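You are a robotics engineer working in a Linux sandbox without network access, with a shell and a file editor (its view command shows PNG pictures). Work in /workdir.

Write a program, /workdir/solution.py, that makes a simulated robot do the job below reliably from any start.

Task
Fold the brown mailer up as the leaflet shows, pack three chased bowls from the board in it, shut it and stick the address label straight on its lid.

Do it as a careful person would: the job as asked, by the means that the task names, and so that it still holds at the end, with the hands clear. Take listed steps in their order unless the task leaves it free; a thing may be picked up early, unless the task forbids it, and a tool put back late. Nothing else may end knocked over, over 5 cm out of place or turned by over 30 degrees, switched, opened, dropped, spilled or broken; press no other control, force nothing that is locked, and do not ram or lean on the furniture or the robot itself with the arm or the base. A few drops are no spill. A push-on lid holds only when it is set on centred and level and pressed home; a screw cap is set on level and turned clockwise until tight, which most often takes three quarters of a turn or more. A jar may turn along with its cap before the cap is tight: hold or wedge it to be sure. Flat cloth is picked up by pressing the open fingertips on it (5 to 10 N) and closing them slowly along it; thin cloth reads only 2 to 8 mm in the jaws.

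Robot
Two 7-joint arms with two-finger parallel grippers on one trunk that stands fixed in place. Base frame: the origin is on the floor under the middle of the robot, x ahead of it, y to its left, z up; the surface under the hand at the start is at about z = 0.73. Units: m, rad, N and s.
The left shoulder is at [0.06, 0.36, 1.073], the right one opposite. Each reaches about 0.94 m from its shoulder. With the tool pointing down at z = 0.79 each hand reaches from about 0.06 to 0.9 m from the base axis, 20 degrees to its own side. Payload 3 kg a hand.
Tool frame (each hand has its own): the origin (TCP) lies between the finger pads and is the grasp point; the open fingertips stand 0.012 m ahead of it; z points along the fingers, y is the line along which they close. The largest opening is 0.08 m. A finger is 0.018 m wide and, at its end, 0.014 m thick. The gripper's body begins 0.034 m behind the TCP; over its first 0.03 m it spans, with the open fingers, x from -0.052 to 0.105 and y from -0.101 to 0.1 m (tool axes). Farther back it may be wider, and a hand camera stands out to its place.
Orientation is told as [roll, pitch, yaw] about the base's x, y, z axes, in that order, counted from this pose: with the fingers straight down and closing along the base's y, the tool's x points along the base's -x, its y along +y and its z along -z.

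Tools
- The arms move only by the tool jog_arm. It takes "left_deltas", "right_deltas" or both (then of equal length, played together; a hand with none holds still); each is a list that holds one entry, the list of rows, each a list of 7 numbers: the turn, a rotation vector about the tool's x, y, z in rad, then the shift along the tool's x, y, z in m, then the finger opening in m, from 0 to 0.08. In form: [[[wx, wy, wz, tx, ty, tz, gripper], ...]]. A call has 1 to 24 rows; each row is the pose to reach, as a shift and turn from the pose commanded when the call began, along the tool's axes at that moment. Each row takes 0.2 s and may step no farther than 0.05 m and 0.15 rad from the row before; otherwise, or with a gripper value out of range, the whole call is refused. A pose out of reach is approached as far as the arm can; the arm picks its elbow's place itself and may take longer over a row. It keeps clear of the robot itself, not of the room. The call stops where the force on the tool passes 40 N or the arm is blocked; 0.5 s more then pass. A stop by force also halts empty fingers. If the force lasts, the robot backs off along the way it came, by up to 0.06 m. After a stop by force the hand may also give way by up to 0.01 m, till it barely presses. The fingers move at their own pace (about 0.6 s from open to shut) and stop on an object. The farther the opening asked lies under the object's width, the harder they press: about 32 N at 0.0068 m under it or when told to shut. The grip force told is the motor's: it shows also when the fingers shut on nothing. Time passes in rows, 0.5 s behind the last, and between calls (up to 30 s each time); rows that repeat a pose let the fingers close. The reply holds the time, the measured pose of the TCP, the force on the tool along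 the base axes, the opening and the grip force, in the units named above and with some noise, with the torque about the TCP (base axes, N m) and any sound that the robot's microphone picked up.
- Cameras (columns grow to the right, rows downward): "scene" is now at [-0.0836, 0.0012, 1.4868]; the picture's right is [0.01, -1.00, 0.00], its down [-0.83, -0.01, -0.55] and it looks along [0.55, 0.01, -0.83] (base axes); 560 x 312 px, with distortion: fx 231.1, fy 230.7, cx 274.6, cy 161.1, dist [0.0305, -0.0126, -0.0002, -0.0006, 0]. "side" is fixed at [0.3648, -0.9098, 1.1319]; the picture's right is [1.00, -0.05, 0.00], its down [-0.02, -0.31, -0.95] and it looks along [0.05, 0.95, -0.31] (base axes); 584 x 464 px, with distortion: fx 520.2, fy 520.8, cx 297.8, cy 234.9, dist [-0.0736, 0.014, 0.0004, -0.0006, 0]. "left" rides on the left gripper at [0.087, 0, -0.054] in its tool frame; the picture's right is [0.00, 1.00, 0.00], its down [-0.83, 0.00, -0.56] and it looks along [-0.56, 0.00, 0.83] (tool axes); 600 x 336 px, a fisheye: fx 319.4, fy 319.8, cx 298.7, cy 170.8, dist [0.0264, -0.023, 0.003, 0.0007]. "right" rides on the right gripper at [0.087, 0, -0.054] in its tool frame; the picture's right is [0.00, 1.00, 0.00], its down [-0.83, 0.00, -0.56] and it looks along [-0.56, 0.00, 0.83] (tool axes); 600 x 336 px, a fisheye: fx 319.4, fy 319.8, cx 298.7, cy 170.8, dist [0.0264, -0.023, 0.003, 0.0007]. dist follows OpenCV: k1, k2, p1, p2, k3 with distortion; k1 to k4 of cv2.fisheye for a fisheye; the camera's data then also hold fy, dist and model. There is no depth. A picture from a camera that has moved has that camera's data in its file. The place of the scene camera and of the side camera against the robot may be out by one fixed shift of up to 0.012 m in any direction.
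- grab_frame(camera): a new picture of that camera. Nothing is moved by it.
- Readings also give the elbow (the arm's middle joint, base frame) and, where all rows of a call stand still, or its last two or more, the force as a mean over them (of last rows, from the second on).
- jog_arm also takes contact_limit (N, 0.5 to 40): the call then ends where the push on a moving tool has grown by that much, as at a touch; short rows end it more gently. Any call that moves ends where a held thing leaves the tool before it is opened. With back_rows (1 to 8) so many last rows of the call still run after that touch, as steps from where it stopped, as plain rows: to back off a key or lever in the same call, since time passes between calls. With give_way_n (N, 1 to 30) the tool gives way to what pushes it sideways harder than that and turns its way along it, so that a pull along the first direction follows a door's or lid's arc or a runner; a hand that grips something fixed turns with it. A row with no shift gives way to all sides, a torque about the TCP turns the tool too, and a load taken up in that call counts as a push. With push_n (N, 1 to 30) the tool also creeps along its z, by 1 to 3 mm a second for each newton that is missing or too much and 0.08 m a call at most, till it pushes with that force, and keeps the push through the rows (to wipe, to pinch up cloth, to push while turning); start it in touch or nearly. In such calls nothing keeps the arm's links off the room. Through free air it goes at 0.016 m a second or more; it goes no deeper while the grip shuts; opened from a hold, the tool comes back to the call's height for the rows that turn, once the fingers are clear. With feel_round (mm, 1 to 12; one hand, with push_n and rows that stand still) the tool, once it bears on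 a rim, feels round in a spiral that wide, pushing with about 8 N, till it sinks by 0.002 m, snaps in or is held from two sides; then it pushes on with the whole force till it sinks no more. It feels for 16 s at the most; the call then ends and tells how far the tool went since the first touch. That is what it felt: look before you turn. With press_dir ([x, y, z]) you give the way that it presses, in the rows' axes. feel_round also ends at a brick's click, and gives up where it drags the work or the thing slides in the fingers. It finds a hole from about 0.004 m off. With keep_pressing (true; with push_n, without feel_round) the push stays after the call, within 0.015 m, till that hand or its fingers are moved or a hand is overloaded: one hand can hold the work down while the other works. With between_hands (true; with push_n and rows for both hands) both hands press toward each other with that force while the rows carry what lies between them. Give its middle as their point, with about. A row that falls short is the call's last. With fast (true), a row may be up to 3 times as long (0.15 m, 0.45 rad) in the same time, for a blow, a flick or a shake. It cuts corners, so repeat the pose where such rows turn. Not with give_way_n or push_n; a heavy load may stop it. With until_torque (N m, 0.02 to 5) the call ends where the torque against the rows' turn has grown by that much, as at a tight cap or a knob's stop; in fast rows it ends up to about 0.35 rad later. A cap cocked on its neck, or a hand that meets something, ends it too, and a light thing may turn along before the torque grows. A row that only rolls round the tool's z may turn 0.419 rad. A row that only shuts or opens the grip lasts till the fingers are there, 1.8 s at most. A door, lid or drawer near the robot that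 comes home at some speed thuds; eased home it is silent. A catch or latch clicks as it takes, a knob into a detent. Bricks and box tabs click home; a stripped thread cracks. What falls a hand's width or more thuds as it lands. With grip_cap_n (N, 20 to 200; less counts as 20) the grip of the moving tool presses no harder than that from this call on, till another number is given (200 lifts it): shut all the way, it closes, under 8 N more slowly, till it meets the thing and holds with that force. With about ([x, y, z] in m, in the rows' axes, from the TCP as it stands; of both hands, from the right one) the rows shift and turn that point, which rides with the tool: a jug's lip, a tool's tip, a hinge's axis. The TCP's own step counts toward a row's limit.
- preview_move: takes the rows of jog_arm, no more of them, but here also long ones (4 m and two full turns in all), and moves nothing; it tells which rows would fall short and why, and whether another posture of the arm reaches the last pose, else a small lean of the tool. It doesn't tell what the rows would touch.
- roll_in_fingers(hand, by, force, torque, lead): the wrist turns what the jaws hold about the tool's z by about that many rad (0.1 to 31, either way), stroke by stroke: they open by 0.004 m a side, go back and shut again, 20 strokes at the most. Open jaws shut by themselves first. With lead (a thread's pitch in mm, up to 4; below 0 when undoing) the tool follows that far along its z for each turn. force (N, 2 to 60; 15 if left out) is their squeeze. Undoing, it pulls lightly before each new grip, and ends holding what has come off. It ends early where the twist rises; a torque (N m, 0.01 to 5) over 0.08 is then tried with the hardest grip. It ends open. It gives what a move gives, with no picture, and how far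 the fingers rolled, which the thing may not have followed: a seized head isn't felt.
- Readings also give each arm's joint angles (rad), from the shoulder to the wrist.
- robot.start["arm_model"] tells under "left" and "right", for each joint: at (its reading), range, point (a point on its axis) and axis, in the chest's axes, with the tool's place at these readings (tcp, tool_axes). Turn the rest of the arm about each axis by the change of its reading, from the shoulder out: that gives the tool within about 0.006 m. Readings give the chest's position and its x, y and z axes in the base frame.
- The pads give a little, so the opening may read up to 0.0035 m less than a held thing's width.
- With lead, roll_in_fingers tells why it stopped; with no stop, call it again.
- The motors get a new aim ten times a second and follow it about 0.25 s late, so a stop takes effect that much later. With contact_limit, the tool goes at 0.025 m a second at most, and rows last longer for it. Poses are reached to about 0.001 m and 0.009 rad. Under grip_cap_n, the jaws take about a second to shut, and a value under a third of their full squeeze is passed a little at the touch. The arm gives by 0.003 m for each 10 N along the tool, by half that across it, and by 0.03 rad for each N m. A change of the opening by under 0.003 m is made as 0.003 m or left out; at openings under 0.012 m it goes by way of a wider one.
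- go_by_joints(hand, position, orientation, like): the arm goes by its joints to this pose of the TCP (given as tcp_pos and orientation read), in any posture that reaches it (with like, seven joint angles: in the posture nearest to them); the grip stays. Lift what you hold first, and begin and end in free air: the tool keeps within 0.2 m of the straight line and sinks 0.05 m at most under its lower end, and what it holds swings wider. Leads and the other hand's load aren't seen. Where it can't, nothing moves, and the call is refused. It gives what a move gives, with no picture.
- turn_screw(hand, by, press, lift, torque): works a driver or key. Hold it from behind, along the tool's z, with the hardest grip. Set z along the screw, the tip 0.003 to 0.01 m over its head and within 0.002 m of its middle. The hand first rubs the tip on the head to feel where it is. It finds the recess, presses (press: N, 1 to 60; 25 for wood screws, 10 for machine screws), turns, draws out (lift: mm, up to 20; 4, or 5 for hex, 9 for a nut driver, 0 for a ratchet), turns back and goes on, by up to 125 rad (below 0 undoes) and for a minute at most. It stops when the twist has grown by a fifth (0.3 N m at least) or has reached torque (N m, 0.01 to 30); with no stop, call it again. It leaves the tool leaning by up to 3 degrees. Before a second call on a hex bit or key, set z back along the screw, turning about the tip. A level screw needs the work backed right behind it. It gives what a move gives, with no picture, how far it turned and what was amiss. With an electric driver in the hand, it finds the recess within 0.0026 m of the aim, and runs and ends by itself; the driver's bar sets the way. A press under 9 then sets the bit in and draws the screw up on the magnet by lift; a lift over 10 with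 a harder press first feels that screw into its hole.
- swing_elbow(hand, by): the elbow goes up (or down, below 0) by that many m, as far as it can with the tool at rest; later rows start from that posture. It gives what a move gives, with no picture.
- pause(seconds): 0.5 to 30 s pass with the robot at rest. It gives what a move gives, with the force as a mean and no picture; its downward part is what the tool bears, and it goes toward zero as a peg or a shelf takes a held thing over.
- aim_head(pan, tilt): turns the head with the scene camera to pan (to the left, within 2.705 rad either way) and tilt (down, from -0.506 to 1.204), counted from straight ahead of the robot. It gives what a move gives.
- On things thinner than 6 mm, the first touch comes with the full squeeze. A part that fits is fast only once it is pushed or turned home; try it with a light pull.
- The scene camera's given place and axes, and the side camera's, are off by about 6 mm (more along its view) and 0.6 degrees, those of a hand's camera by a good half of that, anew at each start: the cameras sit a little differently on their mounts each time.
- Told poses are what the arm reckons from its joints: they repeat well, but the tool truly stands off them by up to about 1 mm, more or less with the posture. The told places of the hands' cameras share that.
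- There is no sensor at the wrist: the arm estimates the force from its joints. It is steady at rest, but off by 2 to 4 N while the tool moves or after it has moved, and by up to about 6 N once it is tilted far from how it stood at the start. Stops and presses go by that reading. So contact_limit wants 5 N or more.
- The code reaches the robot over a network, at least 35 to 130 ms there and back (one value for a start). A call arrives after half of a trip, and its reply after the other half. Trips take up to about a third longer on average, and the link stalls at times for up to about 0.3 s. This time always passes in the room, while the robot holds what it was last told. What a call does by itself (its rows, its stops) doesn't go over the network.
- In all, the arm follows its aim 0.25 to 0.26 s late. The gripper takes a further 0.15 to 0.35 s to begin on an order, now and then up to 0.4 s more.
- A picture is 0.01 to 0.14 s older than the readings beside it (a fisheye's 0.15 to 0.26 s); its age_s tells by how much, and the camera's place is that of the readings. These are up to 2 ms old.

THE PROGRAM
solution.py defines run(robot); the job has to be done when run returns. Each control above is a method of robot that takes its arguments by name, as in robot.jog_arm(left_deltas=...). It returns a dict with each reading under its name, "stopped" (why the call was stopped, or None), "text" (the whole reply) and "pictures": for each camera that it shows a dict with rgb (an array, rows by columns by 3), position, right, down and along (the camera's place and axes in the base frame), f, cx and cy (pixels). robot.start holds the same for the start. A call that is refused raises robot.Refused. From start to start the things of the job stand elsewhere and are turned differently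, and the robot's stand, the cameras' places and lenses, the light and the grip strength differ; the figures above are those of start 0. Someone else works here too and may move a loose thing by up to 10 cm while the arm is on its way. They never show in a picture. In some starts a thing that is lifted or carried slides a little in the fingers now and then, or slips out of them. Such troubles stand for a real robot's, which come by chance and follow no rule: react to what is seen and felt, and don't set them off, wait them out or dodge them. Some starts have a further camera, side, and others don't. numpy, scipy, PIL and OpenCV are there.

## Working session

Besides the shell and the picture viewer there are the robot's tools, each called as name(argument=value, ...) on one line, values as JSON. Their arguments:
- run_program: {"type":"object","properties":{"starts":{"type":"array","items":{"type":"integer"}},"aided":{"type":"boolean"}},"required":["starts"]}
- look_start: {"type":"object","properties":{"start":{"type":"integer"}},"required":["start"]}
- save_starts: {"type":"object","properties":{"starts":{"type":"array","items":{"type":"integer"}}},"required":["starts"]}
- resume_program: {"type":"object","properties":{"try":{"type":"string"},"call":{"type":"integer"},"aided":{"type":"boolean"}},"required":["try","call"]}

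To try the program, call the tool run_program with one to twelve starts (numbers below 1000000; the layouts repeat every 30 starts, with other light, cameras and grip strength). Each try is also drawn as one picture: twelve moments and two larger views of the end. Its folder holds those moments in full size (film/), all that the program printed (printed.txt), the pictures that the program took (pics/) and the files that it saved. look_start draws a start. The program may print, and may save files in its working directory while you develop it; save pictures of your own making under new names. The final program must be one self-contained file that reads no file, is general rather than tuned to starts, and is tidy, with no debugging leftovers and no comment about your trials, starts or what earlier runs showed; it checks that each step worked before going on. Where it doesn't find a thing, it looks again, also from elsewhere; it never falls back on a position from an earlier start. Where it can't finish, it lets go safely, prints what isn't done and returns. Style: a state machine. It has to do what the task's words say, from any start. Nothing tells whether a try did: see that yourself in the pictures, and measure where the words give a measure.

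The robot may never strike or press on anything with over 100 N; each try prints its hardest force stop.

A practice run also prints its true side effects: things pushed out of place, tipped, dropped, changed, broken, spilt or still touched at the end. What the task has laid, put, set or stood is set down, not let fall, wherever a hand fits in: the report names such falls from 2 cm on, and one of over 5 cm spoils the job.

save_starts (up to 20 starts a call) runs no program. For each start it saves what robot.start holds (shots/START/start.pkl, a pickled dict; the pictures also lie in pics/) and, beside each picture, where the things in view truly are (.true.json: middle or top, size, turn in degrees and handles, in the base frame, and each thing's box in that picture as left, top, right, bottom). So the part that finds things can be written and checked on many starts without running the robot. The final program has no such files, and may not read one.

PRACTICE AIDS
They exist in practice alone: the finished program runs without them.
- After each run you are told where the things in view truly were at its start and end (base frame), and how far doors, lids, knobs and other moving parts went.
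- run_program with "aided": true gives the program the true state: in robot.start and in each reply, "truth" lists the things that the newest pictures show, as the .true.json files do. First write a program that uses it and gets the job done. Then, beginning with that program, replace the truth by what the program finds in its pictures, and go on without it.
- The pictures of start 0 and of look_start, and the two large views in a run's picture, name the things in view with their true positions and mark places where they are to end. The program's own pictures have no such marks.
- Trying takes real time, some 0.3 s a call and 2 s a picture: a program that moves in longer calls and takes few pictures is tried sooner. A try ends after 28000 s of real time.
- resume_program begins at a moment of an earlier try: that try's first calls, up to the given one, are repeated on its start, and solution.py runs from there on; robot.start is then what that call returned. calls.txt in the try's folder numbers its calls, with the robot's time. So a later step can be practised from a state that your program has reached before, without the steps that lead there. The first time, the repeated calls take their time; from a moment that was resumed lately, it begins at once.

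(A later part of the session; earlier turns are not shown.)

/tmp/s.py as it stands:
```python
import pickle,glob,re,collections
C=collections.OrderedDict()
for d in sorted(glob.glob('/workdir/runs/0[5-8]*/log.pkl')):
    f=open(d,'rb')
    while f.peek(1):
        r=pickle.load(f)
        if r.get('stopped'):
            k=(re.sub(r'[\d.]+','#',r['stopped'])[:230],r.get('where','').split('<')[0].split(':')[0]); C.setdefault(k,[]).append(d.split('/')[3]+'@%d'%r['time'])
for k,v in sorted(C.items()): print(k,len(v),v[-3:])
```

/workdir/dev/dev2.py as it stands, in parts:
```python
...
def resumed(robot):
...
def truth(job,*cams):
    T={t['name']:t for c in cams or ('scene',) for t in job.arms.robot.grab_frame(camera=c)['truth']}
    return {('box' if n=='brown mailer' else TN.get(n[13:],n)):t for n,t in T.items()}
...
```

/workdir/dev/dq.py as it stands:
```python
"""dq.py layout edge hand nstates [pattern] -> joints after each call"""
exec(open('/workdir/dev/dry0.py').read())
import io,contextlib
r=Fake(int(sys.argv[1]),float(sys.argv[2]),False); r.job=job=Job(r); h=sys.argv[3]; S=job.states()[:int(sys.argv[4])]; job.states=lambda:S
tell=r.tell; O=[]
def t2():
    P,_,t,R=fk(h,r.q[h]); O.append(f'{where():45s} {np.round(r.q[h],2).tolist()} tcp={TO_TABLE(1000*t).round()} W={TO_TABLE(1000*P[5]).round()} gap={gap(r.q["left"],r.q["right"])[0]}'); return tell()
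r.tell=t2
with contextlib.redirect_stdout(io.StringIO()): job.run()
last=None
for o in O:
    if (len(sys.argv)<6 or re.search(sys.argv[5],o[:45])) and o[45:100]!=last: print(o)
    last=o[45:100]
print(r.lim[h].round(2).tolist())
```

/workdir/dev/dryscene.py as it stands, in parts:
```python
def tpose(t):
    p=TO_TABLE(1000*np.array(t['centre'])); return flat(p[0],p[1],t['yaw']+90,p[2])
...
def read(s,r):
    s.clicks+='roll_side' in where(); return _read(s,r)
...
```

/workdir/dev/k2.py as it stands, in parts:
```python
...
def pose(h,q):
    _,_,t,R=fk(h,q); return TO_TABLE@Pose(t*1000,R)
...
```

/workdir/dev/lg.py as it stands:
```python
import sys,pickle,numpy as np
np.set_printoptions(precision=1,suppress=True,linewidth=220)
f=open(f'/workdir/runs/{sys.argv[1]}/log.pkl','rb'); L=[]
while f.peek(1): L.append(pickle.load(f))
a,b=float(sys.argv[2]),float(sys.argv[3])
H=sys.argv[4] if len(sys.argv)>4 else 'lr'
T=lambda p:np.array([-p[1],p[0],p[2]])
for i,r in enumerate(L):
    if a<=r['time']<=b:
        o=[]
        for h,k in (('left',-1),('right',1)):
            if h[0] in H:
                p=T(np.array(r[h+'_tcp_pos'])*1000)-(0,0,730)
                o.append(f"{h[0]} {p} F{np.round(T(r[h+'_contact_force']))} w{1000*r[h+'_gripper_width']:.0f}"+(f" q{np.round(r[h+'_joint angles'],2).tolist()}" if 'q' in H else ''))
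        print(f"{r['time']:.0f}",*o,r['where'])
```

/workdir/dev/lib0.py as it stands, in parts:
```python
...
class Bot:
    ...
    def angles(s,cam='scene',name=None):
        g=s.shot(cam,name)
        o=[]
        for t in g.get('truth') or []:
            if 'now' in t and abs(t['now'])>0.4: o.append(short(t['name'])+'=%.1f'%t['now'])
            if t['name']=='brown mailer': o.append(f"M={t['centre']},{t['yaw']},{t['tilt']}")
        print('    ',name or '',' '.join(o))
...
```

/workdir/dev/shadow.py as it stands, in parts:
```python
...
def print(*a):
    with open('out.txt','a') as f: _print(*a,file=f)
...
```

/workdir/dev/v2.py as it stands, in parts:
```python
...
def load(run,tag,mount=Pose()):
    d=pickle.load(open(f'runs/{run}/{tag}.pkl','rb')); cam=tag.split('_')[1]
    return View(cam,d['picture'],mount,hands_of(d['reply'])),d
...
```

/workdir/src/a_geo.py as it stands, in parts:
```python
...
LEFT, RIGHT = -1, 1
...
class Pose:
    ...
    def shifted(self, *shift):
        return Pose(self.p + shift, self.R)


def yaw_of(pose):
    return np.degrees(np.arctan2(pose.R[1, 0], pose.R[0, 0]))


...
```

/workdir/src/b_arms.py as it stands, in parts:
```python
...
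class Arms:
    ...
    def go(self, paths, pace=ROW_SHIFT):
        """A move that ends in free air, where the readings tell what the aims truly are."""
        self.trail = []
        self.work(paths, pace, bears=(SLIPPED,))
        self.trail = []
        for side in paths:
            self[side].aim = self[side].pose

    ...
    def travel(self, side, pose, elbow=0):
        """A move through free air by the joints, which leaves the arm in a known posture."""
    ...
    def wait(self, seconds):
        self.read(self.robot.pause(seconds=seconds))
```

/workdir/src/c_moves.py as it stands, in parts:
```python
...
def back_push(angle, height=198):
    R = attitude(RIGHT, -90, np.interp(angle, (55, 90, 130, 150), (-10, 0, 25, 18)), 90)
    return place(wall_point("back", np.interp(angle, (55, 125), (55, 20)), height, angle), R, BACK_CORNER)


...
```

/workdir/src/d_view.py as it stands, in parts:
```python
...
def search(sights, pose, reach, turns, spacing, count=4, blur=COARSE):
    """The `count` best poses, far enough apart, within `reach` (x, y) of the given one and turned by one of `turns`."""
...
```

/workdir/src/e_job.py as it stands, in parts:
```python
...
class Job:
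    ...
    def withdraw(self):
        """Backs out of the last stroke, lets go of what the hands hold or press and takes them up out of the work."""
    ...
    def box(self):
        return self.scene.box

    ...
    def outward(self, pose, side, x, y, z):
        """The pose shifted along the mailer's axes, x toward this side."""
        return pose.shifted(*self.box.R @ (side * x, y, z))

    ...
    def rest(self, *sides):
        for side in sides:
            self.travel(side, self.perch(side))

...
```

```bash
cd /workdir && sed -i 's/0\[5-8\]\*/0[78]*/; s/if r.get(.stopped.):/if isinstance(r,dict) and r.get("stopped"):/' /tmp/s.py && python3 /tmp/s.py | cut -c1-330; python3 dev/lg.py 082_start21 225 285 lrq | cut -c1-250; python3 dev/lg.py 082_start14 195 212 lr
```

```text
('stopped (left hand): the force on the tool passed its limit at # N (the readings are from after the stop); the commanded pose is now the measured one', 'push_back_over') 1 ['082_start21@280']
('stopped (right hand): the force on the tool passed its limit at # N (the readings are from after the stop); the commanded pose is now the measured one', 'roll_side') 1 ['074_start19@532']
('stopped in row # (left hand): the force on the tool passed its limit at # N (the readings are from after the stop); the commanded pose is now the measured one', 'close_on') 1 ['074_start21@210']
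('stopped in row # (left hand): the force on the tool passed its limit at # N (the readings are from after the stop); the commanded pose is now the measured one', 'crease_back') 9 ['074_start21@165', '074_start21@167', '074_start21@170']
('stopped in row # (left hand): the force on the tool passed its limit at # N (the readings are from after the stop); the commanded pose is now the measured one', 'crease_front') 2 ['071_start21@149', '071_start21@152']
('stopped in row # (left hand): the force on the tool passed its limit at # N (the readings are from after the stop); the commanded pose is now the measured one', 'lift_back') 1 ['082_start14@209']
('stopped in row # (left hand): the force on the tool passed its limit at # N (the readings are from after the stop); the commanded pose is now the measured one', 'lift_front') 11 ['074_start14@167', '074_start14@170', '074_start14@242']
('stopped in row # (left hand): the force on the tool passed its limit at # N (the readings are from after the stop); the commanded pose is now the measured one', 'pinch_front') 3 ['074_start0@261', '074_start0@275', '074_start21@195']
('stopped in row # (left hand): the force on the tool passed its limit at # N (the readings are from after the stop); the commanded pose is now the measured one', 'roll_side') 16 ['082_start9@501', '082_start9@504', '082_start9@508']
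('stopped in row # (left hand): the force on the tool passed its limit at # N (the readings are from after the stop); the commanded pose is now the measured one', 'slide') 24 ['074_start7@48', '074_start7@49', '082_start15@242']
('stopped in row # (left hand): the force on the tool passed its limit at # N (the readings are from after the stop); the commanded pose is now the measured one', 'succeeds') 12 ['082_start7@657', '082_start7@660', '082_start9@516']
('stopped in row # (left hand): the held thing left the tool; the commanded pose is now the measured one', '') 1 ['076_start0@217']
('stopped in row # (left hand): the held thing left the tool; the commanded pose is now the measured one', 'crease_back') 2 ['074_start0@203', '074_start21@146']
('stopped in row # (left hand): the held thing left the tool; the commanded pose is now the measured one', 'roll_side') 3 ['082_start27@398', '082_start7@514', '082_start9@398']
('stopped in row # (right hand): the force on the tool passed its limit at # N (the readings are from after the stop); the commanded pose is now the measured one', 'lift_front') 4 ['071_start0@128', '082_start7@148', '082_start7@151']
('stopped in row # (right hand): the force on the tool passed its limit at # N (the readings are from after the stop); the commanded pose is now the measured one', 'slide') 17 ['082_start17@44', '082_start17@60', '082_start17@76']
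('stopped in row # (right hand): the force on the tool passed its limit at # N (the readings are from after the stop); the commanded pose is now the measured one', 'succeeds') 2 ['082_start5@337', '082_start5@341']
('stopped in row # (right hand): the held thing left the tool; the commanded pose is now the measured one', 'lift_front') 1 ['074_start0@125']
('stopped in row # (right hand): the held thing left the tool; the commanded pose is now the measured one', 'roll_side') 1 ['074_start7@534']
('stopped in row # (right hand): the held thing left the tool; the commanded pose is now the measured one', 'shut') 1 ['082_start14@902']
('stopped in row # (right hand): the held thing left the tool; the commanded pose is now the measured one', 'succeeds') 1 ['074_start14@181']
225 l [-148.4  500.2   42.6] F[-1. -0.  1.] w30 q[0.33, 0.45, 0.16, 2.41, 0.82, 0.22, -1.91] r [190.9 648.4 212. ] F[ 1.  1. -1.] w0 q[0.24, 0.34, 0.04, 1.96, -0.02, 0.84, -1.27] let_go:2<crease_back:18
226 l [-165.6  498.1  104.8] F[-1. -0. -0.] w30 q[0.36, 0.25, 0.07, 2.5, 0.69, 0.34, -1.79] r [190.9 648.5 211.9] F[ 1.  1. -0.] w0 q[0.24, 0.34, 0.04, 1.96, -0.02, 0.84, -1.27] let_go:4<crease_back:18
229 l [-165.3  498.1  104.8] F[-1. -1. -0.] w30 q[0.36, 0.25, 0.07, 2.5, 0.69, 0.34, -1.79] r [ 80.7 449.1 246.8] F[ 1.  1. -1.] w0 q[0.47, -0.07, 0.15, 2.42, 0.01, 0.79, -0.2] rest:2<look:3
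231 l [-238.7  450.6  247. ] F[ 1. -1. -2.] w30 q[0.29, -0.28, 0.01, 2.64, 0.0, 0.78, -0.52] r [ 81.1 449.5 246.4] F[ 2.  1. -1.] w0 q[0.47, -0.07, 0.15, 2.42, 0.01, 0.79, -0.21] rest:2<look:3
232 l [-238.9  450.5  247.1] F[ 1. -1. -2.] w30 q[0.29, -0.28, 0.01, 2.64, 0.0, 0.78, -0.52] r [ 81.1 449.5 246.4] F[ 2.  1. -1.] w0 q[0.47, -0.07, 0.15, 2.42, 0.01, 0.79, -0.21] look:4<succeeds:2
236 l [-238.9  450.7  247.1] F[ 0. -1. -1.] w30 q[0.29, -0.28, 0.01, 2.64, 0.0, 0.78, -0.52] r [106.9 618.3 195. ] F[1. 0. 1.] w0 q[0.28, 0.34, 0.1, 2.06, 0.56, 0.67, 0.45] lift_back:6<succeeds:2
238 l [-238.9  450.5  247.2] F[ 0. -1. -1.] w30 q[0.29, -0.28, 0.01, 2.64, 0.0, 0.78, -0.52] r [131.8 786.8 144.4] F[0. 0. 0.] w0 q[0.16, 0.89, -0.0, 1.33, 0.96, 1.03, 1.44] lift_back:6<succeeds:2
240 l [-106.3  536.8   88.4] F[-1. -1.  0.] w30 q[0.49, 0.4, -0.01, 2.33, -0.21, 0.3, 0.67] r [132.1 786.7 144.4] F[-0.  0.  1.] w0 q[0.16, 0.88, -0.0, 1.33, 0.96, 1.02, 1.44] pin:2<lift_back:7
242 l [-107.1  537.2   25.1] F[-1. -1.  2.] w70 q[0.52, 0.57, -0.04, 2.28, -0.23, 0.18, 0.7] r [132.  786.6 144.6] F[-0.  0.  0.] w0 q[0.16, 0.88, -0.0, 1.33, 0.96, 1.02, 1.44] pin:3<lift_back:7
244 l [-106.9  537.1   15.7] F[-5. -4. 17.] w70 q[0.52, 0.6, -0.05, 2.27, -0.23, 0.16, 0.7] r [132.  786.4 144.7] F[-0.  1.  0.] w0 q[0.16, 0.88, -0.0, 1.33, 0.96, 1.02, 1.44] pin:4<lift_back:7
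244 l [-106.9  537.2   15.7] F[-5. -4. 17.] w70 q[0.52, 0.6, -0.05, 2.27, -0.23, 0.16, 0.7] r [132.  786.4 144.7] F[-0.  0.  0.] w0 q[0.16, 0.88, -0.0, 1.33, 0.96, 1.02, 1.44] bear_down:1<pin:5
246 l [-106.9  537.2   15.8] F[-3. -2. 14.] w70 q[0.52, 0.6, -0.05, 2.27, -0.23, 0.16, 0.7] r [  3.5 806.2  34.3] F[ 3. -0.  2.] w0 q[0.31, 1.37, 0.04, 0.75, 0.91, 0.96, 1.62] lift_back:8<succeeds:2
252 l [-106.8  537.6   15.7] F[-4. -3. 17.] w70 q[0.53, 0.6, -0.05, 2.27, -0.23, 0.15, 0.71] r [ -2.7 621.7 196.5] F[ 2.  3. -0.] w0 q[0.38, 0.46, 0.11, 1.92, 1.14, 0.7, 1.41] lift_back:9<succeeds:2
253 l [-106.8  537.6   15.7] F[-4. -4. 17.] w70 q[0.53, 0.6, -0.05, 2.27, -0.23, 0.15, 0.71] r [ -3.7 601.9 195.4] F[-1.  3. -1.] w0 q[0.38, 0.42, 0.12, 1.99, 1.18, 0.68, 1.39] lift_back:9<succeeds:2
256 l [-106.8  537.6   15.7] F[-4. -4. 17.] w70 q[0.53, 0.6, -0.05, 2.27, -0.23, 0.15, 0.71] r [ -3.2 602.2 195.4] F[-0.  3. -1.] w0 q[0.38, 0.42, 0.12, 1.99, 1.18, 0.68, 1.39] lift_back:10<succeeds:2
259 l [-106.8  537.4   15.7] F[-4. -3. 16.] w70 q[0.53, 0.6, -0.05, 2.27, -0.23, 0.15, 0.71] r [  0.4 781.2 104.9] F[-1.  0.  0.] w0 q[0.32, 1.06, 0.04, 1.14, 0.95, 0.88, 1.57] lift_back:11<succeeds:2
261 l [-107.   537.3   19.4] F[-1. -2. -0.] w70 q[0.52, 0.59, -0.05, 2.28, -0.23, 0.16, 0.71] r [  0.3 781.4 104.8] F[-1.  0.  1.] w0 q[0.32, 1.06, 0.04, 1.14, 0.95, 0.88, 1.57] lift_back:13<succeeds:2
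263 l [-107.8  536.4   88.4] F[-0. -0. -1.] w70 q[0.49, 0.4, -0.02, 2.34, -0.2, 0.29, 0.67] r [149.  760.  165.7] F[-0.  1. -1.] w0 q[0.16, 0.75, -0.02, 1.51, 0.98, 1.01, 1.39] lift_back:14<succeeds:2
265 l [-107.4  536.1   88.2] F[ 1.  0. -1.] w70 q[0.49, 0.4, -0.02, 2.34, -0.2, 0.29, 0.67] r [116.9 605.1 205.8] F[ 0.  1. -0.] w0 q[0.32, 0.28, 0.04, 2.12, 0.58, 0.68, 0.43] rest:2<look:3
266 l [-107.3  536.1   88.2] F[0. 0. 0.] w70 q[0.49, 0.4, -0.02, 2.34, -0.2, 0.29, 0.67] r [ 83.6 449.2 246.8] F[ 1.  1. -2.] w0 q[0.45, -0.08, 0.17, 2.43, 0.02, 0.79, -0.22] rest:2<look:3
269 l [-236.9  450.2  247.2] F[-1. -1. -1.] w70 q[0.31, -0.28, -0.0, 2.64, 0.0, 0.78, -0.51] r [ 83.6 450.  246.5] F[ 1.  1. -1.] w0 q[0.45, -0.08, 0.17, 2.42, 0.02, 0.79, -0.22] rest:2<look:3
270 l [-236.9  450.2  247.1] F[-1. -1. -1.] w70 q[0.31, -0.28, -0.0, 2.64, 0.0, 0.78, -0.51] r [ 83.7 450.  246.5] F[ 1.  1. -1.] w0 q[0.45, -0.08, 0.17, 2.42, 0.02, 0.79, -0.22] look:4<succeeds:2
274 l [-275.   560.6   87.5] F[ 0. -1.  1.] w70 q[0.15, 0.36, 0.01, 2.36, -0.01, 0.43, -1.39] r [ 83.5 449.9 246.6] F[ 2.  0. -1.] w0 q[0.45, -0.08, 0.17, 2.42, 0.02, 0.79, -0.22] pin:2<push_back_over:6
275 l [-274.6  561.2   24.1] F[ 1. -2.  1.] w50 q[0.15, 0.53, 0.01, 2.32, -0.03, 0.3, -1.38] r [ 83.6 449.9 246.5] F[ 2.  0. -1.] w0 q[0.45, -0.08, 0.17, 2.42, 0.02, 0.79, -0.22] pin:3<push_back_over:6
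277 l [-274.6  560.6   14.7] F[-2. -6. 16.] w50 q[0.15, 0.55, 0.01, 2.31, -0.03, 0.28, -1.38] r [ 83.6 449.6 246.7] F[ 2.  0. -1.] w0 q[0.45, -0.08, 0.17, 2.42, 0.02, 0.79, -0.22] pin:4<push_back_over:6
278 l [-274.6  560.6   14.7] F[-2. -6. 16.] w50 q[0.15, 0.55, 0.01, 2.31, -0.03, 0.28, -1.38] r [ 83.6 449.6 246.7] F[ 2.  0. -1.] w0 q[0.45, -0.08, 0.17, 2.42, 0.02, 0.79, -0.22] bear_down:1<pin:5
279 l [-274.6  560.6   14.7] F[-3. -7. 17.] w50 q[0.15, 0.55, 0.01, 2.31, -0.03, 0.28, -1.38] r [116.1 603.7 220.7] F[-0. -2. -2.] w0 q[0.36, 0.26, 0.06, 2.08, -0.08, 0.73, 0.07] push_back_over:7<succeeds:2
281 l [-274.8  561.4   14.8] F[-2. -2. -0.] w50 q[0.15, 0.55, 0.02, 2.31, -0.03, 0.28, -1.38] r [148.4 756.8 196.3] F[-0.  0. -0.] w0 q[0.3, 0.62, 0.0, 1.59, -0.07, 0.77, 0.35] push_back_over:7<succeeds:2
282 l [-274.9  561.2   14.8] F[-2. -2. -0.] w50 q[0.15, 0.55, 0.01, 2.31, -0.03, 0.28, -1.38] r [147.9 748.3 245.2] F[ 1.  1. -2.] w0 q[0.3, 0.54, 0.0, 1.6, -0.07, 0.85, 0.35] lift:6<succeeds:2
197 l [-160.1  335.3  246.6] F[ 1. -1. -1.] w30 r [183.7 497.3 195.9] F[-2. -0.  2.] w0 lift_back:6<succeeds:2
199 l [-159.9  335.3  246.6] F[ 1. -1. -1.] w30 r [208.  659.6 144.4] F[-3.  0.  2.] w0 lift_back:6<succeeds:2
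201 l [-94.6 372.1 167.5] F[ 0. -2.  0.] w30 r [208.2 658.8 144.8] F[-3. -0.  1.] w0 pin:2<lift_back:7
203 l [-30.  408.7  88.5] F[-0. -0. -0.] w30 r [208.  658.8 144.8] F[-3. -1.  1.] w0 pin:2<lift_back:7
204 l [-30.8 409.5  25.3] F[-1.  0.  0.] w70 r [207.8 658.6 144.9] F[-3. -1.  2.] w0 pin:3<lift_back:7
206 l [-29.8 409.1  16.2] F[-5. -3. 21.] w70 r [207.8 658.5 145. ] F[-3. -1.  2.] w0 pin:4<lift_back:7
207 l [-29.8 409.1  16.2] F[-4. -3. 18.] w70 r [207.8 658.5 145. ] F[-3. -1.  2.] w0 bear_down:1<pin:5
209 l [-30.4 408.7  16.7] F[-0.  1.  1.] w70 r [ 81.5 678.8  38.3] F[-3. -0.  1.] w0 lift_back:8<succeeds:2
```

```bash
cd /workdir && ls runs/082_start21 runs/082_start21/film | head -80 | tr '\n' ' '; cat runs/082_start21/printed.txt | head; dev/o 082_start21 200 | sed -n 14,34p; grep -il "someone\|moved by" runs/*/*.txt | head
```

```text
runs/082_start21: calls.txt film film.png log.pkl out.txt p01_scene.pkl p02_left.pkl p03_right.pkl p04_left.pkl p05_right.pkl p06_left.pkl p07_right.pkl p08_right.pkl p09_left.pkl p10_right.pkl p11_left.pkl p12_right.pkl p13_left.pkl p14_left.pkl p15_left.pkl p16_right.pkl p17_left.pkl p18_right.pkl p19_left.pkl p20_right.pkl p21_left.pkl p22_right.pkl p23_left.pkl p24_right.pkl p25_left.pkl p26_right.pkl p27_left.pkl pics printed.txt solution.py  runs/082_start21/film: 00_0s.png 01_17s.png 02_56s.png 03_75s.png 04_96s.png 05_119s.png 06_150s.png 07_176s.png 08_211s.png 09_252s.png 10_314s.png 11_355s.png    <19 t232> M=-77,560,-1 d=3,0,-1 e=1,1,-1 q1.4 F=89(89) B=22
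lift the back wall, attempt 1
   <21 t270> M=-77,561,0 d=-0,1,1 e=2,1,-1 q1.4 B=46
crease the back wall, attempt 1
   !! stopped (left hand): the force on the tool passed its limit at 184 N 
Trouble: stopped (left hand): the force on the tool passed its limit at 184 N 
   <23 t291> M=-77,499,-21 d=-1,-62,-21 e=1,1,-0 q1.4 F=90(89) B=44
crease the back wall, attempt 2
   !! right hand out of reach, approached as far as the arm can: row 17 (row 17: the arm would meet the other arm; short by 0.01 m and 0 t=308 push_back_over:9
Trouble: out of reach, approached as far as the arm can: row 17 (row 17: the arm would meet the other arm; short by 0.01 m and 0.035 rad)
   <25 t323> M=-77,497,-22 d=1,-2,-1 e=2,1,-1 q1.2 F=90(89) B=54
crease the back wall, attempt 3
   !! right hand out of reach, approached as far as the arm can: row 15 (row 15: the arm would meet the other arm; short by 0.012 m and  t=339 push_back_over:9
   !! the left forearm leant on something, up to 19 N t=339 push_back_over:9
Trouble: out of reach, approached as far as the arm can: row 15 (row 15: the arm would meet the other arm; short by 0.012 m and 0.035 rad)
   !! the left forearm leant on something, up to 17 N t=343 succeeds:2<withdraw:10
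   <27 t354> M=-78,496,-22 d=-0,-1,-0 e=2,1,0 q1.2 F=90(89) B=56
Not done: crease the back wall; fold the left ears in; raise the left side; roll the left side in; fold the right ears in; raise the right side; roll the right side in; pack the bowls; fold the tuck f
```

```bash
cd /workdir && cat > /tmp/d.py <<'E'
import glob,re
for f in sorted(glob.glob('/workdir/runs/0[78]*/out.txt')):
    L=open(f).read().split('\n'); st=''
    for l in L:
        if 'attempt' in l: st=l
        m=re.search(r' d=(\S+),(\S+),(\S+)',l)
        if m and (abs(float(m[1]))>25 or abs(float(m[2]))>25 or abs(float(m[3]))>9) and 'lift the front' not in st: print(f.split('/')[3],st,l[:90])
E
python3 /tmp/d.py
```

```text
071_start21 crease the front wall, attempt 1    <15 t107> M=-53,638,-5 d=3,26,-1 e=2,-0,-1 q1.5 F=48(47) LFE=1(0) RFE=0(0)
082_start21 crease the back wall, attempt 1    <23 t291> M=-77,499,-21 d=-1,-62,-21 e=1,1,-0 q1.4 F=90(89) B=44
```

```bash
cd /workdir && python3 dev/lg.py 082_start14 905 1000 rq | cut -c1-200; python3 dev/dq.py 14 266 right 19 "label" | cut -c1-190; python3 dev/lg.py 082_start7 80 112 lr | cut -c1-200
```

```text
906 r [  0.1 471.7  84.2] F[ 0. -1.  4.] w41 q[0.83, 0.45, -0.03, 2.44, 0.34, -0.16, -1.14] shut:20<succeeds:2
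908 r [  0.2 470.3  70.3] F[-1.  0.  5.] w44 q[0.48, 0.47, 0.23, 2.31, 0.37, 0.22, -1.23] shut:21<succeeds:2
910 r [  0.  470.9  66.5] F[-1. -3. 11.] w43 q[0.49, 0.48, 0.23, 2.31, 0.37, 0.21, -1.23] bear_down:1<shut:22
913 r [  0.  471.1  66.4] F[-1. -3. 11.] w43 q[0.49, 0.48, 0.23, 2.31, 0.37, 0.21, -1.23] shut:23<succeeds:2
914 r [  0.  470.6  69.2] F[-1. -0.  1.] w44 q[0.48, 0.47, 0.24, 2.31, 0.37, 0.23, -1.23] shut:24<succeeds:2
917 r [ -0.7 470.4 139.7] F[-1. -1.  0.] w44 q[0.48, 0.29, 0.22, 2.34, 0.34, 0.38, -1.16] shut:26<succeeds:2
919 r [161.7 402.4 246.1] F[-1. -0.  0.] w44 q[0.52, -0.32, 0.01, 2.68, 0.0, 0.78, -0.29] rest:2<look:3
923 r [161.4 402.5 246.1] F[-0.  1. -0.] w44 q[0.52, -0.32, 0.01, 2.68, 0.0, 0.78, -0.3] rest:2<look:3
924 r [161.4 402.5 246.1] F[-0.  1. -0.] w44 q[0.52, -0.32, 0.01, 2.68, 0.0, 0.78, -0.3] look:4<succeeds:2
927 r [268.5 387.6 216.5] F[-0.  1.  1.] w44 q[0.27, -0.43, 0.0, 2.88, 0.0, 0.7, -0.25] take_label:2<stick_label:3
928 r [267.7 388.3 216.6] F[-1.  1.  1.] w44 q[0.27, -0.43, 0.01, 2.87, -0.0, 0.7, -0.25] take_label:3<stick_label:3
931 r [270.7 332.7 202.6] F[ 0.  1. -2.] w44 q[0.0, -0.43, 0.62, 2.85, -0.31, 1.01, 0.18] take_label:9<stick_label:3
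932 r [271.9 304.1 195.8] F[ 1.  0. -2.] w44 q[-0.13, -0.32, 0.93, 2.8, -0.42, 1.22, 0.37] take_label:9<stick_label:3
934 r [272.9 290.6 191.3] F[ 2.  0. -2.] w44 q[-0.22, -0.21, 1.09, 2.76, -0.49, 1.36, 0.49] take_label:9<stick_label:3
935 r [273.1 276.1 188.3] F[ 1.  0. -3.] w44 q[-0.62, 0.3, 1.49, 2.68, -0.75, 1.73, 0.86] take_label:9<stick_label:3
937 r [273.5 275.8 118.2] F[ 1.  0. -2.] w44 q[-0.26, 0.57, 1.05, 2.61, -0.9, 1.72, 1.06] take_label:10<stick_label:3
938 r [287.2 302.2  88. ] F[ 1.  0. -2.] w44 q[-0.23, 0.64, 0.92, 2.56, -1.02, 1.7, 1.06] take_label:11<stick_label:3
940 r [286.  302.   91.4] F[ 0. -4. 12.] w2 q[-0.22, 0.64, 0.92, 2.56, -1.02, 1.71, 1.07] take_label:12<stick_label:3
944 r [279.6 290.9 158.5] F[ 2.  1. -4.] w0 q[-0.42, 0.38, 1.22, 2.65, -0.84, 1.7, 0.91] take_label:13<stick_label:3
946 r [232.7 292.1 235.7] F[ 1.  1. -3.] w0 q[-0.71, 0.23, 1.66, 2.56, -0.66, 1.82, 0.74] lift:6<succeeds:2
947 r [232.8 292.2 235.7] F[ 2.  1. -3.] w0 q[-0.7, 0.22, 1.65, 2.55, -0.66, 1.82, 0.74] label_on_lid:1<stick_label:1
949 r [232.7 292.2 235.7] F[ 2.  1. -3.] w0 q[-0.7, 0.22, 1.65, 2.55, -0.66, 1.82, 0.74] label_on_lid:1<stick_label:1
take_label:2<stick_label:3                    [0.27, -0.44, 0.0, 2.88, 0.0, 0.7, -0.26] tcp=[270. 388. 217.] W=[293. 303. 424.] gap=256
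take_label:9<stick_label:3                    [-0.01, -0.44, 0.63, 2.86, -0.3, 1.0, 0.16] tcp=[272. 332. 202.] W=[203. 270. 407.] gap=182
take_label:9<stick_label:3                    [-0.14, -0.34, 0.94, 2.81, -0.41, 1.21, 0.35] tcp=[273. 304. 195.] W=[154. 257. 380.] gap=117
take_label:9<stick_label:3                    [-0.25, -0.23, 1.11, 2.77, -0.48, 1.35, 0.47] tcp=[274. 290. 192.] W=[131. 254. 362.] gap=97
take_label:9<stick_label:3                    [-0.63, 0.35, 1.5, 2.68, -0.77, 1.76, 0.88] tcp=[274. 276. 188.] W=[112. 276. 344.] gap=92
take_label:10<stick_label:3                   [-0.28, 0.57, 1.07, 2.62, -0.92, 1.73, 1.06] tcp=[274. 276. 118.] W=[112. 292. 273.] gap=121
take_label:11<stick_label:3                   [-0.25, 0.66, 0.94, 2.56, -1.03, 1.72, 1.07] tcp=[287. 303.  88.] W=[125. 320. 243.] gap=144
take_label:13<stick_label:3                   [-0.43, 0.4, 1.23, 2.65, -0.85, 1.71, 0.92] tcp=[281. 291. 158.] W=[119. 294. 314.] gap=104
lay_label:4<stick_label:4                     [0.33, 0.46, 0.64, 2.25, -0.91, 1.71, 0.69] tcp=[146. 384. 155.] W=[ -5. 332. 314.] gap=130
lay_label:4<stick_label:4                     [1.01, 0.67, -0.0, 1.78, -0.91, 1.62, 0.35] tcp=[ 11. 478. 152.] W=[-121.  365.  295.] gap=83
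lay_label:5<stick_label:4                     [1.0, 0.72, -0.0, 1.76, -0.91, 1.6, 0.38] tcp=[ 11. 478. 127.] W=[-121.  366.  271.] gap=81
lay_label:14<stick_label:4                    [1.01, 0.8, 0.01, 1.75, -0.9, 1.57, 0.44] tcp=[ 11. 464.  85.] W=[-122.  357.  231.] gap=85
lay_label:14<stick_label:4                    [1.01, 0.81, 0.01, 1.75, -0.9, 1.56, 0.44] tcp=[ 11. 463.  80.] W=[-123.  356.  227.] gap=85
lay_label:18<stick_label:4                    [1.01, 0.8, 0.0, 1.75, -0.9, 1.56, 0.43] tcp=[ 11. 466.  84.] W=[-122.  359.  230.] gap=35
lay_label:20<stick_label:4                    [1.05, 0.76, 0.04, 1.83, -0.86, 1.58, 0.5] tcp=[ 11. 421.  84.] W=[-124.  319.  233.] gap=76
lay_label:23<stick_label:4                    [1.06, 0.59, 0.05, 1.91, -0.85, 1.65, 0.44] tcp=[ 11. 411. 154.] W=[-123.  305.  301.] gap=107
press_label:6<stick_label:9                   [0.64, 0.43, -0.0, 2.09, 0.0, 0.63, 0.64] tcp=[  9. 530. 126.] W=[ 62. 460. 333.] gap=54
press_label:7<stick_label:9                   [0.64, 0.53, 0.0, 2.07, 0.0, 0.54, 0.64] tcp=[  9. 530.  78.] W=[ 62. 460. 285.] gap=54
press_label:8<stick_label:9                   [0.61, 0.51, -0.0, 2.14, 0.0, 0.5, 0.6] tcp=[ 35. 527.  74.] W=[ 85. 455. 281.] gap=72
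press_label:8<stick_label:9                   [0.62, 0.51, -0.0, 2.19, 0.0, 0.44, 0.62] tcp=[ 39. 510.  61.] W=[ 90. 438. 268.] gap=72
press_label:8<stick_label:9                   [0.66, 0.46, 0.0, 2.23, -0.0, 0.46, 0.66] tcp=[ 24. 490.  74.] W=[ 78. 421. 281.] gap=56
press_label:8<stick_label:9                   [0.7, 0.48, 0.01, 2.24, -0.01, 0.42, 0.71] tcp=[  9. 470.  61.] W=[ 67. 403. 268.] gap=47
press_label:8<stick_label:9                   [0.66, 0.41, 0.0, 2.31, -0.0, 0.41, 0.67] tcp=[ 39. 470.  74.] W=[ 93. 401. 281.] gap=67
press_label:9<stick_label:9                   [0.66, 0.28, 0.0, 2.33, -0.0, 0.53, 0.67] tcp=[ 39. 470. 126.] W=[ 93. 401. 333.] gap=64
[[-2.86, -1.73, -2.86, 0.1, -2.86, -0.58, -3.65], [2.86, 1.73, 2.86, 3.04, 2.86, 3.12, 2.08]]
80 l [-63.9 485.9  18.8] F[-0. -6. 19.] w79 r [ 37.6 382.1  31.2] F[ 1.  0. -1.] w80 lift_front:12<succeeds:2
83 l [-63.9 485.9  18.8] F[-0. -6. 18.] w79 r [ 36.7 381.7  10.2] F[-2. -3.  1.] w80 lift_front:13<succeeds:2
84 l [-64.2 487.4  18.9] F[ 0. -2. 16.] w80 r [ 37.8 389.7   9.2] F[-0. -8. -1.] w80 lift_front:16<succeeds:2
89 l [-65.6 489.9  18.6] F[-0.  5. 11.] w80 r [ 32.7 409.   44. ] F[-0. -2.  1.] w12 lift_front:17<succeeds:2
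90 l [-65.6 490.   22.1] F[ 2. -1.  1.] w80 r [ 32.5 409.8  44.6] F[-0. -1.  0.] w13 lift_front:19<succeeds:2
96 l [-65.8 490.5  22.5] F[2. 1. 2.] w80 r [ 32.4 409.7  44.8] F[ 0. -3.  0.] w7 close_on:1<lift_front:20
97 l [-65.8 490.5  22.5] F[2. 1. 2.] w80 r [ 32.4 409.7  44.8] F[ 0. -3.  0.] w7 succeeds:2<withdraw:10
99 l [-65.6 489.6  19.6] F[-1.  6. 15.] w80 r [ 32.3 408.6  43.7] F[-1. -6. -1.] w7 succeeds:2<withdraw:10
104 l [-61.5 483.   19. ] F[  4. -11.  17.] w78 r [ 35.2 393.5  27.2] F[ 1.  3. 31.] w12 succeeds:2<withdraw:10
106 l [-61.5 483.   19. ] F[  4. -11.  17.] w78 r [ 35.6 391.5  25.6] F[-6. 20. 24.] w13 succeeds:2<withdraw:10
108 l [-61.5 485.   18.8] F[ 5. -5. 15.] w79 r [ 35.5 392.3  25.2] F[ 1. -1.  0.] w33 lift:3<succeeds:2
112 l [-61.7 485.4  18.8] F[ 4. -4. 15.] w79 r [ 47.6 382.  235.8] F[-2.  0. -1.] w33 lift:6<succeeds:2
```

```bash
cd /workdir && dev/o 082_start14 200 | sed -n 8,24p; python3 - <<'E'
import pickle
for run,t0,t1 in (('082_start14',206,210),('082_start21',278,282)):
    f=open(f'/workdir/runs/{run}/log.pkl','rb')
    while f.peek(1):
        r=pickle.load(f)
        if t0<=r['time']<=t1: print(run,r['where'],'\n'.join(l for l in r['text'].split('\n') if not l.startswith(('left_j','right_j','chest','head','left_el','right_el','left_or','right_or'))))
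E
grep -n " 2[78][0-9]\.[0-9]" runs/082_start21/calls.txt | cut -c1-150
```

```text
   <13 t109> M=-1,431,-0 d=-1,-1,-0 e=0,1,-0 q1.3
   <15 t146> M=-1,435,-0 d=-0,5,-0 e=1,0,-0 q1.3 F=92(92) LFE=-28(-27) RFE=-28(-27)
start the back crease, attempt 1
   <17 t193> M=-0,432,-0 d=-0,1,-0 e=-0,0,-0 q1.3 F=90(89) B=22
lift the back wall, attempt 1
   !! stopped in row 8 (left hand): OVER t=209 lift_back:8
Trouble: stopped in row 8 (left hand): the force on the tool passed its limit at 40 N 
   <19 t227> M=-0,432,-0 d=-0,-0,0 e=1,0,-0 q1.3 B=21
lift the back wall, attempt 2
   <21 t266> M=-0,433,1 d=-0,1,1 e=1,0,-0 q1.2 B=46
crease the back wall, attempt 1
   <23 t309> M=-0,430,0 d=0,-3,-1 e=-0,0,0 q1.1 F=91 B=88
fold the left ears in, attempt 1
   <24 t328> M=-1,499,0 d=-1,-1,0 e=0,0,0 q1.0 RBE=0(-15)
   <25 t369> M=-0,500,-0 d=0,1,-0 e=1,0,-0 q1.1 F=86(88) B=83(82) LFE=83(83) LBE=76 RBE=0(-15)
raise the left side, attempt 1
   <26 t400> M=1,501,-0 d=1,1,-0 e=1,0,-0 q1.0 F=86(88) B=79(79) LO=45 RBE=0(-11)
082_start14 pin:4<lift_back:7 time: 206.2
left_tcp_pos: [0.4091, 0.0298, 0.7462]
left_contact_force: [-3.3, 4.6, 20.6]
left_wrist_torque: [0.22, 0.3, 0.16]
left_gripper_width: 0.0698
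left_finger_force: 0.0
right_tcp_pos: [0.6585, -0.2078, 0.875]
right_contact_force: [-0.7, 2.7, 1.7]
right_wrist_torque: [-0.31, -0.07, -0.16]
right_gripper_width: 0.0
right_finger_force: 29.9
left joints allow a turn about the tool's z of: [5.411, -2.094]
082_start14 bear_down:1<pin:5 time: 207.0
left_tcp_pos: [0.4091, 0.0298, 0.7462]
left_contact_force: [-3.0, 3.6, 18.1]
left_wrist_torque: [0.24, 0.28, 0.14]
left_gripper_width: 0.0698
left_finger_force: 0.0
right_tcp_pos: [0.6585, -0.2078, 0.875]
right_contact_force: [-0.7, 2.9, 1.7]
right_wrist_torque: [-0.32, -0.05, -0.16]
right_gripper_width: 0.0
right_finger_force: 30.3
left joints allow a turn about the tool's z of: [5.411, -2.094]
082_start14 lift_back:8<succeeds:2 time: 209.4
left_tcp_pos: [0.4087, 0.0304, 0.7467]
left_contact_force: [0.9, 0.2, 0.8]
left_wrist_torque: [0.12, -0.02, -0.01]
left_gripper_width: 0.07
left_finger_force: 0.1
right_tcp_pos: [0.6788, -0.0815, 0.7683]
right_contact_force: [-0.3, 2.6, 1.4]
right_wrist_torque: [-0.25, -0.03, -0.23]
right_gripper_width: 0.0
right_finger_force: 29.8
right joints allow a turn about the tool's z of: [0.873, -5.934]
stops so far: 1, the hardest at 40 N
stopped in row 8 (left hand): the force on the tool passed its limit at 40 N (the readings are from after the stop); the commanded pose is now the measured one
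082_start21 push_back_over:7<succeeds:2 time: 279.0
left_tcp_pos: [0.5606, 0.2746, 0.7447]
left_contact_force: [-7.1, 2.6, 17.3]
left_wrist_torque: [-0.09, -0.01, 0.04]
left_gripper_width: 0.0503
left_finger_force: 0.2
right_tcp_pos: [0.6037, -0.1161, 0.9507]
right_contact_force: [-2.0, 0.2, -1.5]
right_wrist_torque: [0.01, -0.34, -0.03]
right_gripper_width: 0.0
right_finger_force: 18.4
082_start21 push_back_over:7<succeeds:2 time: 280.8
left_tcp_pos: [0.5614, 0.2748, 0.7448]
left_contact_force: [-1.5, 1.7, -0.1]
left_wrist_torque: [-0.08, -0.37, -0.15]
left_gripper_width: 0.05
left_finger_force: 0.1
right_tcp_pos: [0.7568, -0.1484, 0.9263]
right_contact_force: [0.1, 0.1, -0.3]
right_wrist_torque: [-0.02, -0.14, -0.06]
right_gripper_width: 0.0
right_finger_force: 18.0
stops so far: 1, the hardest at 184 N
stopped (left hand): the force on the tool passed its limit at 184 N (the readings are from after the stop); the commanded pose is now the measured one
147:147 273.8 s go_by_joints
148:148 275.2 s jog_arm
149:149 276.9 s jog_arm
150:150 277.7 s jog_arm
151:151 279.0 s go_by_joints
152:152 280.8 s go_by_joints
153:153 282.4 s jog_arm
154:154 286.1 s jog_arm
155:155 288.2 s go_by_joints
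```

```bash
cd /workdir && cat > dev/x9.py <<'E'
def run(robot):
    job=resumed(robot); a=job.arms
    def tr(tag):
        T=truth(job,'scene'); b=tpose(T['box']); print(tag,a.reply['time'],b.p,round(yaw_of(b),1),T['box'].get('tilt'),{k:round(t['now']) for k,t in T.items() if 'now' in t and abs(t['now'])>3},a[LEFT].force,a[RIGHT].pose.p)
    first=job.angles['back']; start=(job.box@back_push(first,215)).shifted(0,10,-22)
    try: a.travel(RIGHT,job.outward(start,RIGHT,170,-30,50))
    except Failed as t: print(t)
    tr('after')
    a.wait(2); tr('later')
    job.withdraw(); tr('withdrawn')
    job.rest(RIGHT); tr('right rests')
    job.rest(LEFT); tr('left rests')
E
dev/res 082_start21 279 x9.py
```

```text
try 082_start21 call 151 t 279.0 push_back_over:7<succeeds:2
```

resume_program(try="082_start21", call=151, aided=true)

```text
start 21: the program ran to its end; ended at 292 s after 11 calls; force stops 1, the hardest at 116 N; side effects: none; picture: runs/083_start21/film.png
truly, at the start (base frame, m): brown mailer middle [0.616, 0.13, 0.731], turned -79.0 degrees; chased bowl middle [0.662, 0.46, 0.751], turned -77.0 degrees; brown mailer inside top [0.62, 0.131, 0.733], turned -79.0 degrees; chased bowl middle [0.755, 0.482, 0.751], turned -77.0 degrees; chased bowl middle [0.847, 0.503, 0.751], turned -77.0 degrees; address label middle [0.7, -0.219, 0.805], turned -83.0 degrees; brown mailer right outer wall middle [0.641, 0.003, 0.731], turned to -0.0 degrees (shut 90.0, open 0.0); brown mailer right wall top middle [0.647, -0.026, 0.731], turned to 0.0 degrees (shut 90.0, open 0.0); brown mailer right inner wall middle [0.653, -0.055, 0.731], turned to 0.0 degrees (shut 90.0, open 0.0); brown mailer right back ear middle [0.723, 0.024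, 0.731], turned to 0.0 degrees (shut 90.0, open 0.0); brown mailer left inner wall middle [0.579, 0.316, 0.731], turned to 0.0 degrees (shut 90.0, open 0.0); brown mailer right front ear middle [0.558, -0.009, 0.731], turned to -0.0 degrees (shut 90.0, open 0.0); brown mailer left wall top middle [0.585, 0.287, 0.731], turned to 0.0 degrees (shut 90.0, open 0.0); brown mailer left front ear middle [0.509, 0.237, 0.731], turned to -0.0 degrees (shut 90.0, open 0.0); brown mailer back wall middle [0.7, 0.147, 0.731], turned to -0.0 degrees (shut 90.0, open 0.0); brown mailer right lid wing middle [0.806, 0.055, 0.731], turned to 0.0 degrees (shut 90.0, open 0.0)
truly, at the end (base frame, m): brown mailer middle [0.533, 0.085, 0.732], turned -100.0 degrees; chased bowl middle [0.662, 0.46, 0.751], turned -77.0 degrees; brown mailer inside top [0.537, 0.084, 0.733], turned -100.0 degrees; chased bowl middle [0.755, 0.482, 0.751], turned -77.0 degrees; chased bowl middle [0.847, 0.503, 0.751], turned -77.0 degrees; address label middle [0.7, -0.219, 0.805], turned -83.0 degrees; brown mailer left front ear middle [0.484, 0.219, 0.756], turned to -27.8 degrees (shut 90.0, open 0.0); brown mailer right front ear middle [0.44, -0.023, 0.756], turned to -27.6 degrees (shut 90.0, open 0.0); brown mailer right inner wall middle [0.499, -0.101, 0.732], turned to -0.0 degrees (shut 90.0, open 0.0); brown mailer right wall top middle [0.504, -0.072, 0.732], turned to -0.0 degrees (shut 90.0, open 0.0); brown mailer right outer wall middle [0.509, -0.043, 0.732], turned to 0.1 degrees (shut 90.0, open 0.0); brown mailer front wall middle [0.474, 0.096, 0.758], turned to 88.8 degrees (shut 90.0, open 0.0); brown mailer right lid wing middle [0.65, -0.049, 0.81], turned to -1.4 degrees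 (shut 90.0, open 0.0); brown mailer right back ear middle [0.586, -0.052, 0.749], turned to 0.4 degrees (shut 90.0, open 0.0); brown mailer left outer wall middle [0.556, 0.213, 0.732], turned to 0.0 degrees (shut 90.0, open 0.0); brown mailer left wall top middle [0.561, 0.242, 0.732], turned to -0.3 degrees (shut 90.0, open 0.0)
truly, parts that move: brown mailer right outer wall turns from 90 (shut) to 0 (open) degrees: -0 at the start, -0 to 0.6 on the way, 0.1 at the end; brown mailer right wall top turns from 90 (shut) to 0 (open) degrees: 0 at the start, 0 to 0 on the way, -0 at the end; brown mailer right inner wall turns from 90 (shut) to 0 (open) degrees: 0 at the start, 0 to 0 on the way, -0 at the end; brown mailer right back ear turns from 90 (shut) to 0 (open) degrees: 0 at the start, 0 to 0.5 on the way, 0.4 at the end; brown mailer left inner wall turns from 90 (shut) to 0 (open) degrees: 0 at the start, 0 to 0.3 on the way, 0.3 at the end; brown mailer right front ear turns from 90 (shut) to 0 (open) degrees: -0 at the start, -58.7 to -0 on the way, -27.6 at the end; brown mailer left wall top turns from 90 (shut) to 0 (open) degrees: 0 at the start, -0.4 to 0.9 on the way, -0.3 at the end; brown mailer left front ear turns from 90 (shut) to 0 (open) degrees: -0 at the start, -58.7 to 1.3 on the way, -27.8 at the end
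```

```bash
cd /workdir; cat runs/083_start21/out.txt | cut -c1-300; cat runs/083_start21/calls.txt | tail -12
```

```text
after 280.7 [-79. 560.   2.] 1.0 0 {'left front ear': -28, 'front': 89, 'back': 46} [-2.7 -5.8 15.8] [147.8 757.1 196.6]
   !! stopped (left hand): the force on the tool passed its limit at 116 N (the readings are from after the stop); the commanded pose is t=283 
later 282.8 [-85. 533.   2.] -10.0 0 {'left front ear': -28, 'front': 89, 'back': 44} [-0.6 -0.4  0.4] [147.8 757.2 196.6]
withdrawn 288.2 [-85. 533.   2.] -10.0 0 {'left front ear': -28} [-0.9 -1.1  0.1] [148.1 748.3 245.9]
right rests 290.3 [-85. 533.   2.] -10.0 0 {'right front ear': -28, 'left front ear': -28} [-0.7 -0.6  0.6] [ 82.5 450.7 246.4]
left rests 292.3 [-85. 533.   2.] -10.0 0 {'left front ear': -28, 'right front ear': -28, 'front': 89} [-1.1  0.2  0.2] [ 83.4 450.4 246.6]
151 279.0 s go_by_joints
152 280.7 s go_by_joints
153 280.7 s grab_frame
154 282.8 s pause
155 282.9 s grab_frame
156 284.4 s jog_arm
157 288.2 s jog_arm
158 288.2 s grab_frame
159 290.3 s go_by_joints
160 290.4 s grab_frame
161 292.3 s go_by_joints
162 292.4 s grab_frame
```

```bash
cd /workdir && cat > dev/x9.py <<'E'
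def run(robot):
    job=resumed(robot); a=job.arms
    def tr(tag):
        T=truth(job,'scene'); b=tpose(T['box']); print(tag,a.reply['time'],b.p,round(yaw_of(b),1),T['box'].get('tilt'),a[LEFT].force,a[LEFT].pose.p,a[RIGHT].pose.p)
    first=job.angles['back']; start=(job.box@back_push(first,215)).shifted(0,10,-22)
    a.go({LEFT:[a[LEFT].pose.shifted(0,0,20)]}); tr('lifted')
    a.travel(RIGHT,job.outward(start,RIGHT,170,-30,50))
    tr('after')
    for _ in range(4): a.wait(1); tr('later')
E
dev/res 082_start21 279 x9.py
```

```text
try 082_start21 call 151 t 279.0 push_back_over:7<succeeds:2
```

resume_program(try="082_start21", call=151, aided=true)

```text
start 21: the program ran to its end; ended at 288 s after 12 calls; force stops 0; side effects: none; picture: runs/084_start21/film.png
truly, at the start (base frame, m): brown mailer middle [0.616, 0.13, 0.731], turned -79.0 degrees; chased bowl middle [0.662, 0.46, 0.751], turned -77.0 degrees; brown mailer inside top [0.62, 0.131, 0.733], turned -79.0 degrees; chased bowl middle [0.755, 0.482, 0.751], turned -77.0 degrees; chased bowl middle [0.847, 0.503, 0.751], turned -77.0 degrees; address label middle [0.7, -0.219, 0.805], turned -83.0 degrees; brown mailer right outer wall middle [0.641, 0.003, 0.731], turned to -0.0 degrees (shut 90.0, open 0.0); brown mailer right wall top middle [0.647, -0.026, 0.731], turned to 0.0 degrees (shut 90.0, open 0.0); brown mailer right inner wall middle [0.653, -0.055, 0.731], turned to 0.0 degrees (shut 90.0, open 0.0); brown mailer right back ear middle [0.723, 0.024, 0.731], turned to 0.0 degrees (shut 90.0, open 0.0); brown mailer left inner wall middle [0.579, 0.316, 0.731], turned to 0.0 degrees (shut 90.0, open 0.0); brown mailer right front ear middle [0.558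, -0.009, 0.731], turned to -0.0 degrees (shut 90.0, open 0.0); brown mailer left wall top middle [0.585, 0.287, 0.731], turned to 0.0 degrees (shut 90.0, open 0.0); brown mailer left front ear middle [0.509, 0.237, 0.731], turned to -0.0 degrees (shut 90.0, open 0.0); brown mailer back wall middle [0.7, 0.147, 0.731], turned to -0.0 degrees (shut 90.0, open 0.0); brown mailer right lid wing middle [0.806, 0.055, 0.731], turned to 0.0 degrees (shut 90.0, open 0.0)
truly, at the end (base frame, m): brown mailer middle [0.56, 0.079, 0.732], turned -89.0 degrees; chased bowl middle [0.662, 0.46, 0.751], turned -77.0 degrees; brown mailer inside top [0.564, 0.079, 0.733], turned -89.0 degrees; chased bowl middle [0.755, 0.482, 0.751], turned -77.0 degrees; chased bowl middle [0.847, 0.503, 0.751], turned -77.0 degrees; address label middle [0.7, -0.219, 0.805], turned -83.0 degrees; brown mailer left inner wall middle [0.558, 0.268, 0.731], turned to 0.1 degrees (shut 90.0, open 0.0); brown mailer left wall top middle [0.559, 0.239, 0.732], turned to -0.1 degrees (shut 90.0, open 0.0); brown mailer left outer wall middle [0.559, 0.209, 0.732], turned to 0.0 degrees (shut 90.0, open 0.0); brown mailer left back ear middle [0.635, 0.205, 0.75], turned to 1.1 degrees (shut 90.0, open 0.0); brown mailer left front ear middle [0.487, 0.201, 0.756], turned to -27.9 degrees (shut 90.0, open 0.0); brown mailer left lid wing middle [0.696, 0.191, 0.813], turned to 1.3 degrees (shut 90.0, open 0.0); label feeder middle [0.743, -0.214, 0.767], turned -83.0 degrees; brown mailer right lid wing middle [0.699, -0.031, 0.812], turned to -1.4 degrees (shut 90.0, open 0.0); brown mailer front wall middle [0.501, 0.078, 0.758], turned to 88.7 degrees (shut 90.0, open 0.0); brown mailer back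 wall middle [0.638, 0.08, 0.751], turned to 45.8 degrees (shut 90.0, open 0.0)
truly, parts that move: brown mailer right outer wall turns from 90 (shut) to 0 (open) degrees: -0 at the start, -0 to -0 on the way, -0 at the end; brown mailer right wall top turns from 90 (shut) to 0 (open) degrees: 0 at the start, 0 to 0 on the way, 0 at the end; brown mailer right inner wall turns from 90 (shut) to 0 (open) degrees: 0 at the start, 0 to 0 on the way, 0 at the end; brown mailer right back ear turns from 90 (shut) to 0 (open) degrees: 0 at the start, 0 to 0.5 on the way, 0.5 at the end; brown mailer left inner wall turns from 90 (shut) to 0 (open) degrees: 0 at the start, 0 to 0.1 on the way, 0.1 at the end; brown mailer right front ear turns from 90 (shut) to 0 (open) degrees: -0 at the start, -0 to -0 on the way, -0 at the end; brown mailer left wall top turns from 90 (shut) to 0 (open) degrees: 0 at the start, -0.1 to 0 on the way, -0.1 at the end; brown mailer left front ear turns from 90 (shut) to 0 (open) degrees: -0 at the start, -27.9 to -0 on the way, -27.9 at the end
```

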